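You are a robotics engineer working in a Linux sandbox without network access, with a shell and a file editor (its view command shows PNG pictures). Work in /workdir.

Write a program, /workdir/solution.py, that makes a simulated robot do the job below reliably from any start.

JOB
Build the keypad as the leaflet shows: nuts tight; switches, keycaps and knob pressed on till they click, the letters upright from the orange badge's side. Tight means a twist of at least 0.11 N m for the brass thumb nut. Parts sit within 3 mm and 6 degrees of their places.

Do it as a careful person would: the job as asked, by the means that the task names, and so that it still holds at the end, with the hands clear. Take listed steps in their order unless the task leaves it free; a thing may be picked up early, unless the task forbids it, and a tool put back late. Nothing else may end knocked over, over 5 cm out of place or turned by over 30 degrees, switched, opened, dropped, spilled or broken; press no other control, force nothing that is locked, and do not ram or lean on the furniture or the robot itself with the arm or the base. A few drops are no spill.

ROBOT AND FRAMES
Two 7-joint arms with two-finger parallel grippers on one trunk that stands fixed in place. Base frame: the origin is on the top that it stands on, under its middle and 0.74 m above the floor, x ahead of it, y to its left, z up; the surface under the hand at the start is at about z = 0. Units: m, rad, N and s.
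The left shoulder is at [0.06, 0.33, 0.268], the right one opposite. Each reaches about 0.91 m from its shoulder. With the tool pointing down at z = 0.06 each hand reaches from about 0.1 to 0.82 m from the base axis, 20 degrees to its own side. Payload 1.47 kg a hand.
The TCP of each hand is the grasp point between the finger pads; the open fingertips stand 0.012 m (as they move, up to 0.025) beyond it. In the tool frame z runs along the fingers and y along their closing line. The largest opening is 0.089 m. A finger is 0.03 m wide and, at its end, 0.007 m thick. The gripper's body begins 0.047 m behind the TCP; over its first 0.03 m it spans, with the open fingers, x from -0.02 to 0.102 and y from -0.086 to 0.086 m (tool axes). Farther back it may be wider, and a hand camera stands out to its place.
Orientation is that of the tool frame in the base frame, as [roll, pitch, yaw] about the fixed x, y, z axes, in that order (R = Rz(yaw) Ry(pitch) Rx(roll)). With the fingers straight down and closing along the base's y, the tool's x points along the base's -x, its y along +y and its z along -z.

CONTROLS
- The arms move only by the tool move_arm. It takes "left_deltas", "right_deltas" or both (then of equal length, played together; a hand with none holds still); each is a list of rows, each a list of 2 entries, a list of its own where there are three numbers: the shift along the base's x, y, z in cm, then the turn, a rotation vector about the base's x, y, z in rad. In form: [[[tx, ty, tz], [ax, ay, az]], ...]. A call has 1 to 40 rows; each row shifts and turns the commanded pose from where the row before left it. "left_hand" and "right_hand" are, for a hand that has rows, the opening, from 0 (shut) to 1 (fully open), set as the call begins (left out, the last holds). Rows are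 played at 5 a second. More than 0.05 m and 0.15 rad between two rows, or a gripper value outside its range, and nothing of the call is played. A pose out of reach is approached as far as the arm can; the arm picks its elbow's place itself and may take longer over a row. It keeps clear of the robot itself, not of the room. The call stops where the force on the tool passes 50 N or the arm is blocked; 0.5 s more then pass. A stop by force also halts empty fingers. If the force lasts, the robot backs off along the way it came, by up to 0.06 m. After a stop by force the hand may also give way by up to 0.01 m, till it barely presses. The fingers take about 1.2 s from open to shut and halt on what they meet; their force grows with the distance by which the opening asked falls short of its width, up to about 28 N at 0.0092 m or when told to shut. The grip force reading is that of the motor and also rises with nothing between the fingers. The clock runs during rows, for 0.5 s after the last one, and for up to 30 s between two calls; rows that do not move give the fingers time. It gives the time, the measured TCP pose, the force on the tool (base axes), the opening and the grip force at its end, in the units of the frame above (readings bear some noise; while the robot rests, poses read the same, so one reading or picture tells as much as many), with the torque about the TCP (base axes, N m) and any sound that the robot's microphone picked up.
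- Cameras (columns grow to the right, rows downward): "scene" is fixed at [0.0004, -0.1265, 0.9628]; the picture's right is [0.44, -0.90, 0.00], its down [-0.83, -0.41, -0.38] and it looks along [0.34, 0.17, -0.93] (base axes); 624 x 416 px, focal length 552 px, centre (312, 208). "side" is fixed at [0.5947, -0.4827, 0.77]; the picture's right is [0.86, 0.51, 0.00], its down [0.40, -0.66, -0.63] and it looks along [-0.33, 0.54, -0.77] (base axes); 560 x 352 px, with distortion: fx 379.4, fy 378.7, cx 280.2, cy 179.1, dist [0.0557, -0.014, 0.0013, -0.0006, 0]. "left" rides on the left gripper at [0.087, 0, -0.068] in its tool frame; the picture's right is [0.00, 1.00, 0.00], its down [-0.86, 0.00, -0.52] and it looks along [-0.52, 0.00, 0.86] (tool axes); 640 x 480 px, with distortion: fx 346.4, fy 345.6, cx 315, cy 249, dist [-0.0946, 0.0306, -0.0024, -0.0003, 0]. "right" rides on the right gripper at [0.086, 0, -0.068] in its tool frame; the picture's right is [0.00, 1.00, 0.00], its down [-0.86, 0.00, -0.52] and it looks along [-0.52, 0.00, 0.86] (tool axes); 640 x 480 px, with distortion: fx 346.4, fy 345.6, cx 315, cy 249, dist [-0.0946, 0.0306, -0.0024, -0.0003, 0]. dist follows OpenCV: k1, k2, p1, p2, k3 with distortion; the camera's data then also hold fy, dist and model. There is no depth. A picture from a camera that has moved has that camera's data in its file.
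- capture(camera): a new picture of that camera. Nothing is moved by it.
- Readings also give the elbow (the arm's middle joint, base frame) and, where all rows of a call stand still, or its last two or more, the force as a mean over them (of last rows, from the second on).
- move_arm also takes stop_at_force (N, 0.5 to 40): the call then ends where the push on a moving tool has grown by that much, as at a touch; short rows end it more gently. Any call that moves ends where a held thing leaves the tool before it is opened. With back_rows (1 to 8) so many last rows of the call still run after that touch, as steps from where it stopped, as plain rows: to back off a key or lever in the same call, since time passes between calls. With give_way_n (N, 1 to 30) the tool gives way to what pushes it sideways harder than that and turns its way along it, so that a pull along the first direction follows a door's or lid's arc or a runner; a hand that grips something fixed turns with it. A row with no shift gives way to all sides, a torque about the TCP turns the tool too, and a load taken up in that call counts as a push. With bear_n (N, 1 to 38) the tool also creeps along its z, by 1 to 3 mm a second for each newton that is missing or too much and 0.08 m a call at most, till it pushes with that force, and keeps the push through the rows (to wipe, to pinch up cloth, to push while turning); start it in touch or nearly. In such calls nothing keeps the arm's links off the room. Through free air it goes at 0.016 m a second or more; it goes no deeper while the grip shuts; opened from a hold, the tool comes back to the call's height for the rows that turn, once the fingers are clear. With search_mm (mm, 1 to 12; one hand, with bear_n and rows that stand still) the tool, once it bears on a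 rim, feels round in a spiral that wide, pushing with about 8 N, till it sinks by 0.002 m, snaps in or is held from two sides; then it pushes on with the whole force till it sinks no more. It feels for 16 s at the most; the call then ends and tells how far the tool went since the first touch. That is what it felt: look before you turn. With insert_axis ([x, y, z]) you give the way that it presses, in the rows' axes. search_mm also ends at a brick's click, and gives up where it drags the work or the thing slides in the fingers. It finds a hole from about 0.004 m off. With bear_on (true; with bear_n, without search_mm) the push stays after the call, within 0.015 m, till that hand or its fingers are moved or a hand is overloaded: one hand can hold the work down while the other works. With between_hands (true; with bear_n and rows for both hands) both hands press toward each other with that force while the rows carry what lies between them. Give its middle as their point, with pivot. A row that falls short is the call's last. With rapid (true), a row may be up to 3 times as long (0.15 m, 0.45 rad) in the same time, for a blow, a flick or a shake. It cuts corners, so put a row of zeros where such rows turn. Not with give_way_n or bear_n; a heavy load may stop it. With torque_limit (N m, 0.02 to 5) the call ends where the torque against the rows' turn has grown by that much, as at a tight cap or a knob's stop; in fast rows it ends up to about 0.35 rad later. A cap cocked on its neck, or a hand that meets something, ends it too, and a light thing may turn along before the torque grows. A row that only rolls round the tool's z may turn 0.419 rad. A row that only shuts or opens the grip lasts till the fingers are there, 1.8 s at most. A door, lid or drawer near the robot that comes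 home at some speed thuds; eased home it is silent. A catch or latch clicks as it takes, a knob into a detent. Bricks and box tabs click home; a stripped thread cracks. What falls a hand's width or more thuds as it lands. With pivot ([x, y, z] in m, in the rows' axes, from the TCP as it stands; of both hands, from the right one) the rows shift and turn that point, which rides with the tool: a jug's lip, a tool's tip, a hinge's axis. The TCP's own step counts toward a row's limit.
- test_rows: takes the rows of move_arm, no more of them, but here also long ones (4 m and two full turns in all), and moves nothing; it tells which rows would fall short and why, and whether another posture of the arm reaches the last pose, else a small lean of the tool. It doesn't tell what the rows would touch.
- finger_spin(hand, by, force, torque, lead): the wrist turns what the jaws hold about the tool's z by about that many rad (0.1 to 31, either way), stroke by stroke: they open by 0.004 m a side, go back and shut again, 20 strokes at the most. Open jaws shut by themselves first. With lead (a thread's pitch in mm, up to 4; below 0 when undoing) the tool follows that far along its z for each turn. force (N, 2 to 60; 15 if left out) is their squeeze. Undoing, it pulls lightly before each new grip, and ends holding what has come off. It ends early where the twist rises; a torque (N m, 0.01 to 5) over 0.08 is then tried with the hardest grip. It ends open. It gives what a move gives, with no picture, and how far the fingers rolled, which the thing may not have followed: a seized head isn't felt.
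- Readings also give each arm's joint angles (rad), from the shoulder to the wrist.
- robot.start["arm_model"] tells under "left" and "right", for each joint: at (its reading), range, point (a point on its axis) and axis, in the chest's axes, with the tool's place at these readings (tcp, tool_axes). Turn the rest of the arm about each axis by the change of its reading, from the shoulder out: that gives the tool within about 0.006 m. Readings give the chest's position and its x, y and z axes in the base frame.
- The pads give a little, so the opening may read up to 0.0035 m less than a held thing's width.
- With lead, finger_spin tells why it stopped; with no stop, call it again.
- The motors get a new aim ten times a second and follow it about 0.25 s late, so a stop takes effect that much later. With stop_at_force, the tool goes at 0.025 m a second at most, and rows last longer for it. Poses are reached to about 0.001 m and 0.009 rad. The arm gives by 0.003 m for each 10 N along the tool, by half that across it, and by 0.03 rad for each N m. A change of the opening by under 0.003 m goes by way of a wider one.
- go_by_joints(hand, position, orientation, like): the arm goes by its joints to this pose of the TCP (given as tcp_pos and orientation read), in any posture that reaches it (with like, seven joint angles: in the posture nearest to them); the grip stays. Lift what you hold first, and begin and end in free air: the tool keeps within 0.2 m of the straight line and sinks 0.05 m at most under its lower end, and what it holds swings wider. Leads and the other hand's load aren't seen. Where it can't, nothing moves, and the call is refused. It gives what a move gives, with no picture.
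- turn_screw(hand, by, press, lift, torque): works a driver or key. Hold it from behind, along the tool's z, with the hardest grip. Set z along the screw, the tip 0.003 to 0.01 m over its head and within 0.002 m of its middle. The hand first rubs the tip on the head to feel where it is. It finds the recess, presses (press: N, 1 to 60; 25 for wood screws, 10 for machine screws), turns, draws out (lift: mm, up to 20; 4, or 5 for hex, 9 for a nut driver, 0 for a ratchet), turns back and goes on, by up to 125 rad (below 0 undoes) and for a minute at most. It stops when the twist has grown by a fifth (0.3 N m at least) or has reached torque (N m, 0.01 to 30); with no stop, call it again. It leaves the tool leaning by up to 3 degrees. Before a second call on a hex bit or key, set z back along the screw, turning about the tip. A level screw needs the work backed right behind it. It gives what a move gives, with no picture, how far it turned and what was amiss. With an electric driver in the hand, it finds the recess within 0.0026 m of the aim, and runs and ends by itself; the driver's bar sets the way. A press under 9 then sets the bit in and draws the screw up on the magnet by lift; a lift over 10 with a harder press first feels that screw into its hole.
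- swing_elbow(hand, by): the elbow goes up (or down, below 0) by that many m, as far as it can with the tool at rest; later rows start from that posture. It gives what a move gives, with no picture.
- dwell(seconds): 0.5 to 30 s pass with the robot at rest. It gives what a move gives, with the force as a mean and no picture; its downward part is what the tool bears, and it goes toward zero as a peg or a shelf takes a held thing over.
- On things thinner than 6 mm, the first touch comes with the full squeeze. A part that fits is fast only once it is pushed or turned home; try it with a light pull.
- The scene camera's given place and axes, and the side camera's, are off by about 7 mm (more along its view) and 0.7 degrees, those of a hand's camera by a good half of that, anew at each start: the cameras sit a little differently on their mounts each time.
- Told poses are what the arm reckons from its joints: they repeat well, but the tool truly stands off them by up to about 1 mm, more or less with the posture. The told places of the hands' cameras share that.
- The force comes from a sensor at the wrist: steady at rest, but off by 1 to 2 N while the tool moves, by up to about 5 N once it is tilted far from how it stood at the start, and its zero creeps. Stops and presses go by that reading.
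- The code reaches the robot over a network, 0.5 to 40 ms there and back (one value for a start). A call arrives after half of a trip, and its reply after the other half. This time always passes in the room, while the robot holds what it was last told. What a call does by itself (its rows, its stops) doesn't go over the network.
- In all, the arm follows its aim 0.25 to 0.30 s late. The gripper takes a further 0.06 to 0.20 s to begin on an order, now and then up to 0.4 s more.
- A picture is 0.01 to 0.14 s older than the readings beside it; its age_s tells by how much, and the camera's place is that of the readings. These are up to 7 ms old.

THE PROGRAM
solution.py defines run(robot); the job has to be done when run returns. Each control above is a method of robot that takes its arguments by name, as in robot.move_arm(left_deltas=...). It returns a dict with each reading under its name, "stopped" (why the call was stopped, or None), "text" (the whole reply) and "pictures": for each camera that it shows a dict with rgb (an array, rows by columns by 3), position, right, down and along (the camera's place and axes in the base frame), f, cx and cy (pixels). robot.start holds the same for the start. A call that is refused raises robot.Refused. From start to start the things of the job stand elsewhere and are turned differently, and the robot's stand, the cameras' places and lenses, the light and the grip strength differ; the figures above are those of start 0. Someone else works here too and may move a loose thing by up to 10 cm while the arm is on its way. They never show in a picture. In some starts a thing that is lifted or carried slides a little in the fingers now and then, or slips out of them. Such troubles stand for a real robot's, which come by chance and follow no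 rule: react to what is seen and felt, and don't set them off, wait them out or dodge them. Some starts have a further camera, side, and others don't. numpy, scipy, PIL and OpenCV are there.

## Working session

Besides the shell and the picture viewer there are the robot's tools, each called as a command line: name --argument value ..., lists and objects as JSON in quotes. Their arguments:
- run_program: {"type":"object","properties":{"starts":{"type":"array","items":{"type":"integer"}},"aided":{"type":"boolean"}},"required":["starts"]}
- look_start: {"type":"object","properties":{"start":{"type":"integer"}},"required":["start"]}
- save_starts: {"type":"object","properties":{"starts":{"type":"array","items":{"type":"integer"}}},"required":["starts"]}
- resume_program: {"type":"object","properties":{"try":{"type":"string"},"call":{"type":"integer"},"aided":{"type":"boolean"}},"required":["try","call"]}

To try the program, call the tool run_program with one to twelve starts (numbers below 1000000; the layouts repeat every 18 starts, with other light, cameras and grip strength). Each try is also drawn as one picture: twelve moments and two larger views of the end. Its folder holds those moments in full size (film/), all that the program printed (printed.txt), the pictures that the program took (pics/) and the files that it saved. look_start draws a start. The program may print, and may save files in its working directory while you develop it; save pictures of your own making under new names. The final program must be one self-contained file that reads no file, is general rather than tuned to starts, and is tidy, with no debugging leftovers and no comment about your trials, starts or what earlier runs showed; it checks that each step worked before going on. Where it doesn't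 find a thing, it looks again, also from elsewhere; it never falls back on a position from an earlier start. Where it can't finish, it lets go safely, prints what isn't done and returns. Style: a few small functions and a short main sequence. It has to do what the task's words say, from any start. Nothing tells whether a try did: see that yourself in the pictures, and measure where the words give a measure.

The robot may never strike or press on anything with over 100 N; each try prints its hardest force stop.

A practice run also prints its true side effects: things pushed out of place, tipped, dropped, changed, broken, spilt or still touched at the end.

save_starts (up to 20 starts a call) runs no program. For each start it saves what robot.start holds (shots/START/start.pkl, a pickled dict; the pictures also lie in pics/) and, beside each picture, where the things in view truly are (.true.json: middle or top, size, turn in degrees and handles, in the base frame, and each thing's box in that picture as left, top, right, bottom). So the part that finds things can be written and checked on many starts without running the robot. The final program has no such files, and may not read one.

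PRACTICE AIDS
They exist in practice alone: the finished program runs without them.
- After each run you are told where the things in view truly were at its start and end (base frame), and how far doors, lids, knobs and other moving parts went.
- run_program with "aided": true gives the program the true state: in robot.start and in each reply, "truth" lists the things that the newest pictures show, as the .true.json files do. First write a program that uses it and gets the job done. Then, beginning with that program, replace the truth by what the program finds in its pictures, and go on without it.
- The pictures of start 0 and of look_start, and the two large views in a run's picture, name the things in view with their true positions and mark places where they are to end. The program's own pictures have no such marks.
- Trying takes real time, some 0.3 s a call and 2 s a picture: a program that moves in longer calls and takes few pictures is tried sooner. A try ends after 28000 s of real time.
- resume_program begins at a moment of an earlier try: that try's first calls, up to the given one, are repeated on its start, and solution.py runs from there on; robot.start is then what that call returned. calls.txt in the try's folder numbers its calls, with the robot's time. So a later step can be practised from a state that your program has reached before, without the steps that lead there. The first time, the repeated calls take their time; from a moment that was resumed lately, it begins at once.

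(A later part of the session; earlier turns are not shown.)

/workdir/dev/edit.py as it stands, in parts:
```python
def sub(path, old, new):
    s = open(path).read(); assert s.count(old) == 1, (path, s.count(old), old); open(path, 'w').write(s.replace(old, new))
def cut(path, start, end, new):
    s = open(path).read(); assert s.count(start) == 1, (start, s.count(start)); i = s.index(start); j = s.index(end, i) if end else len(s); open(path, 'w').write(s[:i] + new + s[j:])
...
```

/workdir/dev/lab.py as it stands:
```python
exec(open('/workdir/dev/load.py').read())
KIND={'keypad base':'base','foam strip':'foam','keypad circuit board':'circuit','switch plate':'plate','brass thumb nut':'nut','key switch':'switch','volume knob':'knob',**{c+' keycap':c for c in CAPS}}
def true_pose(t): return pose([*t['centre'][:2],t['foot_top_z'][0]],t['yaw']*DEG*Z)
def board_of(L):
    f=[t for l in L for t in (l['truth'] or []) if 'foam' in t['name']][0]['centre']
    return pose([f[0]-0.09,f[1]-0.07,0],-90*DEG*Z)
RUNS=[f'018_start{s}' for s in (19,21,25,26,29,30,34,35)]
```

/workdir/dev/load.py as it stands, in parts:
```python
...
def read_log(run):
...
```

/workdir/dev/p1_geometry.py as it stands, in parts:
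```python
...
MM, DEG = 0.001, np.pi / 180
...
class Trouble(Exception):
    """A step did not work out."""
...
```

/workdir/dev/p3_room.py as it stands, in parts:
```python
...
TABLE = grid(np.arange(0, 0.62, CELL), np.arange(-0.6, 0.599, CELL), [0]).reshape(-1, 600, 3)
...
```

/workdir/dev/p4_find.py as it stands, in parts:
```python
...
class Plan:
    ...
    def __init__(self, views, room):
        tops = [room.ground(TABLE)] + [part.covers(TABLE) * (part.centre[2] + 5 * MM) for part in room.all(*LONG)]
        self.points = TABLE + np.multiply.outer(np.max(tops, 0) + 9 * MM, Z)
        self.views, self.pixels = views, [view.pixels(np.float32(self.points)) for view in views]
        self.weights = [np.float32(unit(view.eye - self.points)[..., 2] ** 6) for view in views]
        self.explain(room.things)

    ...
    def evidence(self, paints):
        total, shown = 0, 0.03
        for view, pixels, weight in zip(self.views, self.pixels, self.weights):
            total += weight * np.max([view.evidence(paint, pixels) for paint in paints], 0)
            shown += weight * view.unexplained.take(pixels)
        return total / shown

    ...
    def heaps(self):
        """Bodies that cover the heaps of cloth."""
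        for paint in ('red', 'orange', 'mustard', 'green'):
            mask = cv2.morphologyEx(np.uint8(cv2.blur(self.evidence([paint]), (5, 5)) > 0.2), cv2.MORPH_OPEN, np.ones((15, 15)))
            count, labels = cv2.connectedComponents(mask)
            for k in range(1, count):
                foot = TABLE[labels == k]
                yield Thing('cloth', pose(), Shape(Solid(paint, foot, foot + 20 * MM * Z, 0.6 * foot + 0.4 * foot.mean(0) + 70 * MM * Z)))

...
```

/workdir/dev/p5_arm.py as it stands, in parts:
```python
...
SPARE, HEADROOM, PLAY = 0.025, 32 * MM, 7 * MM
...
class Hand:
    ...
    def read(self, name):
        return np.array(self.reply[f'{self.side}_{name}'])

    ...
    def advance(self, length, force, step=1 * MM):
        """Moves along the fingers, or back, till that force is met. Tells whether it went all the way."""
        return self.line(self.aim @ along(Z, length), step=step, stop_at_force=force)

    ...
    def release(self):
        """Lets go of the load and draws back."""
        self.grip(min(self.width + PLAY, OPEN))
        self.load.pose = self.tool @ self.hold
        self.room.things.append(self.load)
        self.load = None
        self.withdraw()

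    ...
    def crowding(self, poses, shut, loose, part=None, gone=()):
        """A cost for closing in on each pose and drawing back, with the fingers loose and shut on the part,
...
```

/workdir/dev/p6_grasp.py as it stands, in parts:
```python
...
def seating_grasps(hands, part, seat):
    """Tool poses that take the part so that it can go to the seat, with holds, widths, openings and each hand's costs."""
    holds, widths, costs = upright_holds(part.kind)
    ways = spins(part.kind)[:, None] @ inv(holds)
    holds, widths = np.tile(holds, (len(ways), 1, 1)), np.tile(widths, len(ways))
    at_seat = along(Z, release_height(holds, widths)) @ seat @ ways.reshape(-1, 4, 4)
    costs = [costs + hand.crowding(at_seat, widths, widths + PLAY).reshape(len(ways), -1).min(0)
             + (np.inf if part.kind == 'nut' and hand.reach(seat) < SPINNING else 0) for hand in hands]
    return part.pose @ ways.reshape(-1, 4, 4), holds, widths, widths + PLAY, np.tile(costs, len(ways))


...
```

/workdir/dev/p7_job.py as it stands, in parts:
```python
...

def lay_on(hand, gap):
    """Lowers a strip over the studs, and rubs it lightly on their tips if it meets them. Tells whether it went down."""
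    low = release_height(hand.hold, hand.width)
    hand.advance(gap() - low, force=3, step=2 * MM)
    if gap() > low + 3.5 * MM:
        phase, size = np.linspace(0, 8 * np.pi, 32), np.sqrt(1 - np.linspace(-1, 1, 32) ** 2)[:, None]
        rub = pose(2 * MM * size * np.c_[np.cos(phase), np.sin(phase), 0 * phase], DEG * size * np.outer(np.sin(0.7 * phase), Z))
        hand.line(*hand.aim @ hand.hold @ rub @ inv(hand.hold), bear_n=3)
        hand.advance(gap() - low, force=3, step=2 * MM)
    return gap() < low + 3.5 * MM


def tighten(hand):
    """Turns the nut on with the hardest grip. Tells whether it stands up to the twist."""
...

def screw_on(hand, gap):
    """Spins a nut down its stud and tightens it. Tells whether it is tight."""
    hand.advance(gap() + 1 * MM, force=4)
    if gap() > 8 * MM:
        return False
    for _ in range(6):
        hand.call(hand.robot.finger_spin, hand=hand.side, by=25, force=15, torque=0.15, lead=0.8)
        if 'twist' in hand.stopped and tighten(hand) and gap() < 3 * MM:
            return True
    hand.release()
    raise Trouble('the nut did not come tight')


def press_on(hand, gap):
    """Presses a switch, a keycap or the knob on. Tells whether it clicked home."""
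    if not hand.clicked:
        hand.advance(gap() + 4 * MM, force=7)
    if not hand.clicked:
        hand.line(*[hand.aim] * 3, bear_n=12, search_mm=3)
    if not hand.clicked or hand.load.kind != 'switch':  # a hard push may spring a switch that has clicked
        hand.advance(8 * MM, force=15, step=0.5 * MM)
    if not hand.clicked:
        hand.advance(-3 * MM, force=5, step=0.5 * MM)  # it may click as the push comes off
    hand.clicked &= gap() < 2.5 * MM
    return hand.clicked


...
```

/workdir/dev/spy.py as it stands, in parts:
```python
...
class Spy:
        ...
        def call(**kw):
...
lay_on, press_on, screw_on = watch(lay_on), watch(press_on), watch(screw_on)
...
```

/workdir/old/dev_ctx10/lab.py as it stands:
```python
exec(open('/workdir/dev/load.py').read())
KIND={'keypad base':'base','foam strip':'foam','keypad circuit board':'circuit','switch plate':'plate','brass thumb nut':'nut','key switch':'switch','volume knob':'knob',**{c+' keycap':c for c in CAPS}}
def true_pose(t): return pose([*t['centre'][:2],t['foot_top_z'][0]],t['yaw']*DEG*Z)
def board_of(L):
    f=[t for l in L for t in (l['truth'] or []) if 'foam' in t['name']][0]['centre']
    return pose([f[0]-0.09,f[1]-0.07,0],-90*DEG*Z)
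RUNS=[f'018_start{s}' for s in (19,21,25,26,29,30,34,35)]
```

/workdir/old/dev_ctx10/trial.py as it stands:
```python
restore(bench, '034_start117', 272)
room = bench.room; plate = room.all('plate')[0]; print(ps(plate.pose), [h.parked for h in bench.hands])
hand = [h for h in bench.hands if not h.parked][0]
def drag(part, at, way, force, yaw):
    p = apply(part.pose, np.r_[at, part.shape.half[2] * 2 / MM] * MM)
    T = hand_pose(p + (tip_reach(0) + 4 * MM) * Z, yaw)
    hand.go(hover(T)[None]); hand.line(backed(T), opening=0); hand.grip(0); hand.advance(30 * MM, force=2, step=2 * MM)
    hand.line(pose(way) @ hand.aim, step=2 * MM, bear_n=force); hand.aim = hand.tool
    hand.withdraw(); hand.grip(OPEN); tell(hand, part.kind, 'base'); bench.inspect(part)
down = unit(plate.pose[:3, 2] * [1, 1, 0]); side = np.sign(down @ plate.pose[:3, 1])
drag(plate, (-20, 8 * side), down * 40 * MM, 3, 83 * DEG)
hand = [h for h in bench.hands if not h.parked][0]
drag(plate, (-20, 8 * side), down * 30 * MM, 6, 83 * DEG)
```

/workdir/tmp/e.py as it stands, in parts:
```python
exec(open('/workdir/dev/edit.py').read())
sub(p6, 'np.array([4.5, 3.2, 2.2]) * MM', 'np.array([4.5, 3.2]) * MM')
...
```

```bash
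cd /workdir; cp -r dev old/dev_ctx11; python3 - <<'E'
exec(open('/workdir/dev/edit.py').read())
cut(p7,'def screw_on(hand, gap):','def press_on(','''def screw_on(hand, gap):
    """Spins a nut down its stud and tightens it. Tells whether it is tight."""
    hand.advance(gap() + 1 * MM, force=4)
    thread = gap()
    if thread > 8 * MM:
        return False
    for _ in range(6):
        hand.call(hand.robot.finger_spin, hand=hand.side, by=25, force=15, torque=0.15, lead=PITCH / MM)
        thread, resists = thread - hand.reply['fingers rolled'] * PITCH / (2 * np.pi), 'twist' in hand.stopped
        hand.advance(gap() - max(thread, 0), force=4)  # the open fingers keep level with the nut
        if resists and thread < 2.5 * MM and tighten(hand):
            return True
    hand.release()
    raise Trouble('the nut did not come tight')


''')
sub(p7,"def lay_on(hand, gap):","PITCH = 0.8 * MM\n\n\ndef lay_on(hand, gap):")
sub(p6,"hand.crowding(at_seat, widths, widths + PLAY)","hand.crowding(at_seat, widths, widths + PLAY, gone=[part])")
sub(p4,"""            mask = cv2.morphologyEx(np.uint8(cv2.blur(self.evidence([paint]), (5, 5)) > 0.2), cv2.MORPH_OPEN, np.ones((15, 15)))
            count, labels = cv2.connectedComponents(mask)
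""","""            mask = np.uint8((cv2.blur(self.evidence([paint]), (5, 5)) > 0.2) & self.bare)
            count, labels = cv2.connectedComponents(cv2.morphologyEx(mask, cv2.MORPH_OPEN, np.ones((15, 15))))
""")
sub(p4,"""        self.points = TABLE + np.multiply.outer(np.max(tops, 0) + 9 * MM, Z)
""","""        self.points, self.bare = TABLE + np.multiply.outer(np.max(tops, 0) + 9 * MM, Z), ~np.any(tops, 0)
""")
E
cat dev/edit.py; grep -n "rolled" dev/spy.py; sed -n 1,80p dev/spy.py; python3 - <<'E'
exec(open('/workdir/dev/lab.py').read())
L=read_log('039_start177'); print(L[0].keys())
E
```

```text
def sub(path, old, new):
    s = open(path).read(); assert s.count(old) == 1, (path, s.count(old), old); open(path, 'w').write(s.replace(old, new))
def cut(path, start, end, new):
    s = open(path).read(); assert s.count(start) == 1, (start, s.count(start)); i = s.index(start); j = s.index(end, i) if end else len(s); open(path, 'w').write(s[:i] + new + s[j:])
p1, p2, p3, p4, p5, p6, p7 = ['/workdir/dev/' + n + '.py' for n in 'p1_geometry p2_view p3_room p4_find p5_arm p6_grasp p7_job'.split()]


import os, pickle, sys, time, traceback
LIMIT = 4000
np.set_printoptions(precision=1, suppress=True, linewidth=200)
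KIND={'keypad base':'base','foam strip':'foam','keypad circuit board':'circuit','switch plate':'plate','brass thumb nut':'nut','key switch':'switch','volume knob':'knob',**{c+' keycap':c for c in CAPS}}
def ps(T): return f'{T[:3,3]*1e3} yaw {np.degrees(np.arctan2(T[1,0],T[0,0])):.1f} tilt {tilt(T)/DEG:.1f}'
class Spy:
    def __init__(s, robot):
        s.r, s.start, s.Refused, s.n, s.truth, s.t0 = robot, robot.start, robot.Refused, 0, [], time.time()
        sys.stdout = open('out.txt', 'w', buffering=1); s.file = open('log.pkl', 'wb'); s.pics = 0
    def __getattr__(s, name):
        def call(**kw):
            s.n += 1
            if time.time() - s.t0 > LIMIT or os.path.exists('/workdir/stop') or os.path.exists('stop'): raise SystemError('dev stop')
            h = kw.get('hand') or kw.get('camera') or ('left' if 'left_deltas' in kw else 'right')
            brief = ' '.join(f'{k[-5:]}={round(v, 3) if isinstance(v, float) else v}' for k, v in kw.items() if k not in ('hand', 'camera', 'position', 'orientation', 'like') and 'deltas' not in k)
            try: r = getattr(s.r, name)(**kw)
            except s.Refused as e:
                print(f'    #{s.n} {name} {h[0]} REFUSED', np.array(kw.get('position', [0]))*1e3, np.array(kw.get('like',[0])).round(2).tolist(), str(e)[:150]); raise
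            if r.get('truth'): s.truth = r['truth']
            if name == 'capture': s.last_pic = r['pictures'][h]; return r
            extra = [l[:110] for l in r['text'].split('\n') if not l.startswith(('left_', 'right_', 'chest', 'time', 'stopped', 'left joints', 'right joints'))]
            T = pose(r[h + '_tcp_pos'], Rotation.from_euler('xyz', r[h + '_orientation']).as_rotvec())
            print(f'    #{s.n} {name[:2]} {h[0]} {T[:3,3]*1e3} y{np.degrees(np.arctan2(T[1,1],T[0,1]))-90:.0f} l{np.degrees(np.arcsin(T[2,0])):.0f} {brief} F{np.array(r[h+"_force"])} Tz {r[h+"_ft_torque"][2]} w {r[h+"_width"]*1e3:.1f}',
                  f'q {np.array(r[h+"_joint angles"]).round(2).tolist()} t {r["time_s"]:.0f}/{time.time()-s.t0:.0f}/{time.process_time():.0f}', (r['stopped'] or '')[:75], extra or '')
            return r
        return call
SPY = {}
def versus(kind, shape, T):
    c = apply(T, SHAPES[kind].middle); C = [t for t in SPY['r'].truth if KIND.get(t['name']) == kind]
    if not C: return ''
    t = min(C, key=lambda t: norm(t['centre'] - c))
    dy = (np.degrees(np.arctan2(T[1, 0], T[0, 0])) - t['yaw'] + 180) % 360 - 180
    dy = 0 if kind in ('nut', 'knob') else (dy + 45) % 90 - 45 if kind == 'switch' else dy
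    return f'ERR {(c - t["centre"]) * 1e3} dy {dy:.1f} true tilt {t["tilt"]}'
def kind_of(shape): return next((k for k, v in SHAPES.items() if v is shape), 'base')
_look = Hand.look
def look(self):
    v = _look(self); s = self.robot; p = dict(s.last_pic); p['rgb'] = cv2.imencode('.png', p['rgb'])[1]; s.pics += 1; v.number = s.pics - 1
    pickle.dump(dict(pic=p, cam=self.side, tool=self.tool, mount=self.mount, cast=self.cast, width=self.width, truth=s.truth, call=s.n, tag=sys._getframe(1).f_code.co_name,
                     things=[(t.kind, t.pose) for t in self.room.things], fitted=list(self.room.fitted), load=self.load and (self.load.kind, self.hold)), s.file); s.file.flush()
    return v
Hand.look = look
_fit = fit_edges
def fit_edges(views, shape, T0, *a, **k):
    T, share = _fit(views, shape, T0, *a, **k); who = sys._getframe(1).f_code.co_name
    if who in ('follow', 'bring', 'confirm'):
        d = inv(T0) @ T
        print(f'  {who} {kind_of(shape)} pic {views[-1].number} share {share:.2f} moved {d[:3,3]*1e3} {np.degrees(turn_between(np.eye(4), d))}', versus(kind_of(shape), shape, T))
    return T, share
_locate = locate
def locate(views, part, *a):
    T, share = _locate(views, part, *a)
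    if sys._getframe(1).f_code.co_name == 'inspect':
        print(f'  inspect {part.kind} pic {views[-1].number} share {share:.2f} col {colour_score(views, part.shape, T[None], 250)[0]:.2f} {ps(T)}', versus(part.kind, part.shape, T))
    return T, share
def announce(cls, name, tell):
    f = getattr(cls, name)
    def g(self, *a, **k):
        print(tell(self, *a)); return f(self, *a, **k)
    setattr(cls, name, g)
announce(Bench, 'install', lambda b, kind, seat: f'== STEP {kind} call {SPY["r"].n} t {time.time()-SPY["r"].t0:.0f}')
announce(Bench, 'shift', lambda b, part, *a: f' SHIFT {part.kind} {ps(part.pose)}')
announce(Bench, 'shove', lambda b, part: f' SHOVE {part.kind} {ps(inv(b.room.keypad.pose) @ part.pose)}')
announce(Bench, 'close_on', lambda b, hand, part, T, hold, w, o: f' GRASP {part.kind} {hand.side} hold {hold[:3,3]*1e3} w {w*1e3:.0f}')
_map = map_table
def map_table(views, room):
    _map(views, room); print(' SURVEY', ' '.join(f'{p.kind}({p.centre[0]*1e3:.0f},{p.centre[1]*1e3:.0f})' for p in room.all(*KIT)))
def watch(f):
    def g(hand, gap):
        g0 = gap(); ok = f(hand, gap); print(f' FASTEN {f.__name__} gap {g0*1e3:.1f} -> {gap()*1e3:.1f} {ok}'); return ok
    return g
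lay_on, press_on, screw_on = watch(lay_on), watch(press_on), watch(screw_on)
_run = run
def run(robot):
    SPY['r'] = Spy(robot)
    try: _run(SPY['r'])
    except Exception: traceback.print_exc(file=sys.stdout)
    import resource; print('END calls', SPY['r'].n, 't', round(time.time() - SPY['r'].t0), 'cpu', round(time.process_time()), 'MB', resource.getrusage(0).ru_maxrss // 1024)
dict_keys(['pic', 'cam', 'tool', 'mount', 'cast', 'width', 'truth', 'call', 'tag', 'things', 'fitted', 'load'])
```

```bash
cd /workdir; cat dev/resume.py dev/trial.py dev/mk.sh; ls runs/039_start177 | head -20; sed -n 180,192p runs/039_start177/calls.txt | cut -c1-150
```

```text
import glob, json
def restore(bench, name, call):
    L = []
    with open(f'/workdir/runs/{name}/log.pkl', 'rb') as f:
        while True:
            try: l = pickle.load(f)
            except Exception: break
            if l['call'] > call: break
            L.append(l)
    for hand in bench.hands:
        l = [l for l in L if l['cam'] == hand.side][-1]; hand.mount, hand.cast = l['mount'], l['cast']
        hand.parked = hand.tool[2, 3] > 0.4
    l = L[-1]; shape = SHAPES['base']
    for k, at, h in STEPS[:len(l['fitted'])]: shape = shape.joined(SHAPES[k], pose(np.r_[at, h] * MM))
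    bench.room.fitted = list(l['fitted']); bench.room.things = [Thing(k, T, shape if k == 'base' else None) for k, T in l['things'] if k != 'cloth']
    bench.room.keypad.sure = True
def tell(hand, *kinds):
    hand.look()
    for t in SPY['r'].truth:
        if KIND.get(t['name']) in kinds: print('  TRUE', t['name'], np.array(t['centre']) * 1e3, t['yaw'], t['tilt'])
def run(robot):
    SPY['r'] = Spy(robot)
    try: exec(open('/workdir/dev/trial.py').read(), {**globals(), 'bench': Bench(SPY['r'])})
    except Exception: traceback.print_exc(file=sys.stdout)
    print('END calls', SPY['r'].n, 't', round(time.time() - SPY['r'].t0))
restore(bench, '034_start117', 262)
room = bench.room; plate = room.all('plate')[0]; bench.inspect(plate); print(ps(plate.pose), [h.parked for h in bench.hands])
def drag(part, at, way, force, yaw):
    hand = [h for h in bench.hands if not h.parked][0]
    p = apply(part.pose, np.r_[at, part.shape.half[2] * 2 / MM] * MM)
    T = hand_pose(p + (tip_reach(0) + 4 * MM) * Z, yaw)
    hand.go(hover(T)[None]); hand.line(backed(T), opening=0); hand.grip(0); hand.advance(30 * MM, force=2, step=2 * MM)
    hand.line(pose(way) @ hand.aim, step=2 * MM, bear_n=force); hand.aim = hand.tool
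    hand.withdraw(); hand.grip(OPEN); tell(hand, part.kind, 'base'); bench.inspect(part)
down = unit(plate.pose[:3, 2] * [1, 1, 0]); side = np.sign(down @ plate.pose[:3, 1]); print(down, side)
drag(plate, (-20, -12 * side), down * 25 * MM, 3, 83 * DEG)
drag(plate, (-20, -12 * side), down * 25 * MM, 8, 83 * DEG)
drag(plate, (-20, 0), down * 20 * MM, 8, 83 * DEG)
#!/bin/bash
cd /workdir; cat dev/p[0-9]_*.py > solution.py; for f in "$@"; do cat dev/$f.py >> solution.py; done; python3 -m py_compile solution.py; wc -l solution.py
calls.txt
film
film.png
log.pkl
out.txt
pics
printed.txt
solution.py
180 576.6 s move_arm
181 577.4 s move_arm
182 578.2 s move_arm
183 579.0 s move_arm
184 579.8 s move_arm
185 580.5 s move_arm
186 581.3 s move_arm
187 582.3 s move_arm
188 584.8 s move_arm
189 586.6 s move_arm
190 588.2 s go_by_joints
191 588.2 s capture
192 591.5 s go_by_joints
```

```bash
cd /workdir; cat > dev/trial.py <<'E'
h = bench.hands[0]
h.call(h.robot.finger_spin, hand=h.side, by=0.5, force=15, torque=0.15, lead=0.8)
print(h.reply.keys(), repr(h.reply.get('fingers rolled')))
E
dev/mk.sh spy resume
```

```text
1706 solution.py
```

resume_program --try "039_start177" --call 2

```text
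start 177: the program ran to its end; ended at 8 s after 1 calls; force stops 0; side effects: none; picture: runs/040_start177/film.png
truly, at the start (base frame, m): keypad base middle [0.315, 0.0, 0.022], turned -90.0 degrees; foam strip middle [0.413, 0.07, 0.019], turned -90.0 degrees; keypad circuit board middle [0.333, -0.19, 0.023], turned -1.0 degrees; switch plate middle [0.335, 0.238, 0.02], turned 0.0 degrees; brass thumb nut middle [0.157, -0.143, 0.006], turned 116.0 degrees; brass thumb nut middle [0.109, 0.154, 0.006], turned 111.0 degrees; key switch middle [0.366, -0.084, 0.016], turned 135.0 degrees; key switch middle [0.248, -0.128, 0.016], turned 49.0 degrees; key switch middle [0.284, -0.124, 0.016], turned -157.0 degrees; key switch middle [0.438, -0.051, 0.016], turned 59.0 degrees; key switch middle [0.393, -0.257, 0.016], turned 21.0 degrees; red keycap middle [0.124, 0.063, 0.006], turned -40.0 degrees; green keycap middle [0.194, 0.079, 0.012], turned -149.0 degrees; yellow keycap middle [0.242, 0.029, 0.014], turned -54.0 degrees; blue keycap middle [0.186, -0.083, 0.006], turned 168.0 degrees; white keycap middle [0.321, -0.285, 0.012], turned -34.0 degrees
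truly, at the end (base frame, m): keypad base middle [0.315, 0.0, 0.022], turned -90.0 degrees; foam strip middle [0.413, 0.07, 0.019], turned -90.0 degrees; keypad circuit board middle [0.333, -0.19, 0.023], turned -1.0 degrees; switch plate middle [0.335, 0.238, 0.02], turned 0.0 degrees; brass thumb nut middle [0.157, -0.143, 0.006], turned 116.0 degrees; brass thumb nut middle [0.109, 0.154, 0.006], turned 111.0 degrees; key switch middle [0.366, -0.084, 0.016], turned 135.0 degrees; key switch middle [0.248, -0.128, 0.016], turned 49.0 degrees; key switch middle [0.284, -0.124, 0.016], turned -157.0 degrees; key switch middle [0.438, -0.051, 0.016], turned 59.0 degrees; key switch middle [0.393, -0.257, 0.016], turned 21.0 degrees; red keycap middle [0.124, 0.063, 0.006], turned -40.0 degrees; green keycap middle [0.194, 0.079, 0.012], turned -149.0 degrees; yellow keycap middle [0.242, 0.029, 0.014], turned -54.0 degrees; blue keycap middle [0.186, -0.083, 0.006], turned 168.0 degrees; white keycap middle [0.321, -0.285, 0.012], turned -34.0 degrees
```

```bash
cd /workdir; d=$(ls -dt runs/* | head -1); echo $d; cat $d/out.txt | cut -c1-900
```

```text
runs/040_start177
    #1 fi l [270.2 399.8 459.7] y45 l-0 by=0.5 force=15 orque=0.15 lead=0.8 F[-0.1 -0.1  0. ] Tz 0.0 w 0.0 q [-0.28, -0.72, -0.02, 1.96, -0.01, 1.9, -2.66] t 8/4/0 the jaws are shut, and hold nothing ['fingers rolled: 0.0', 'strokes: 0']
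dict_keys(['stopped', 'text', 'time_s', 'left_tcp_pos', 'left_orientation', 'left_force', 'left_mean force', 'left_ft_torque', 'left_width', 'left_grasp_force', 'left_joint angles', 'left_elbow', 'right_tcp_pos', 'right_orientation', 'right_force', 'right_mean force', 'right_ft_torque', 'right_width', 'right_grasp_force', 'right_joint angles', 'right_elbow', 'chest position', 'chest axes', 'fingers rolled', 'strokes', 'pictures']) 0.0
END calls 1 t 4
```

```bash
cd /workdir; dev/mk.sh spy; ls runs/039_start165/film runs/039_start165/pics | head -40; python3 -c "
from PIL import Image
print(Image.open('runs/039_start165/film.png').size)"
```

```text
1679 solution.py
runs/039_start165/film:
00_0s.png
01_26s.png
02_68s.png
03_92s.png
04_116s.png
05_152s.png
06_270s.png
07_387s.png
08_574s.png
09_709s.png
10_974s.png
11_1092s.png

runs/039_start165/pics:
000_left.json
000_left.png
000_right.json
000_right.png
000_scene.json
000_scene.png
000_side.json
000_side.png
006_left.json
006_left.png
008_left.json
008_left.png
010_left.json
010_left.png
011_left.json
011_left.png
014_left.json
014_left.png
016_left.json
016_left.png
019_left.json
019_left.png
024_right.json
024_right.png
026_right.json
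(1280, 1000)
```

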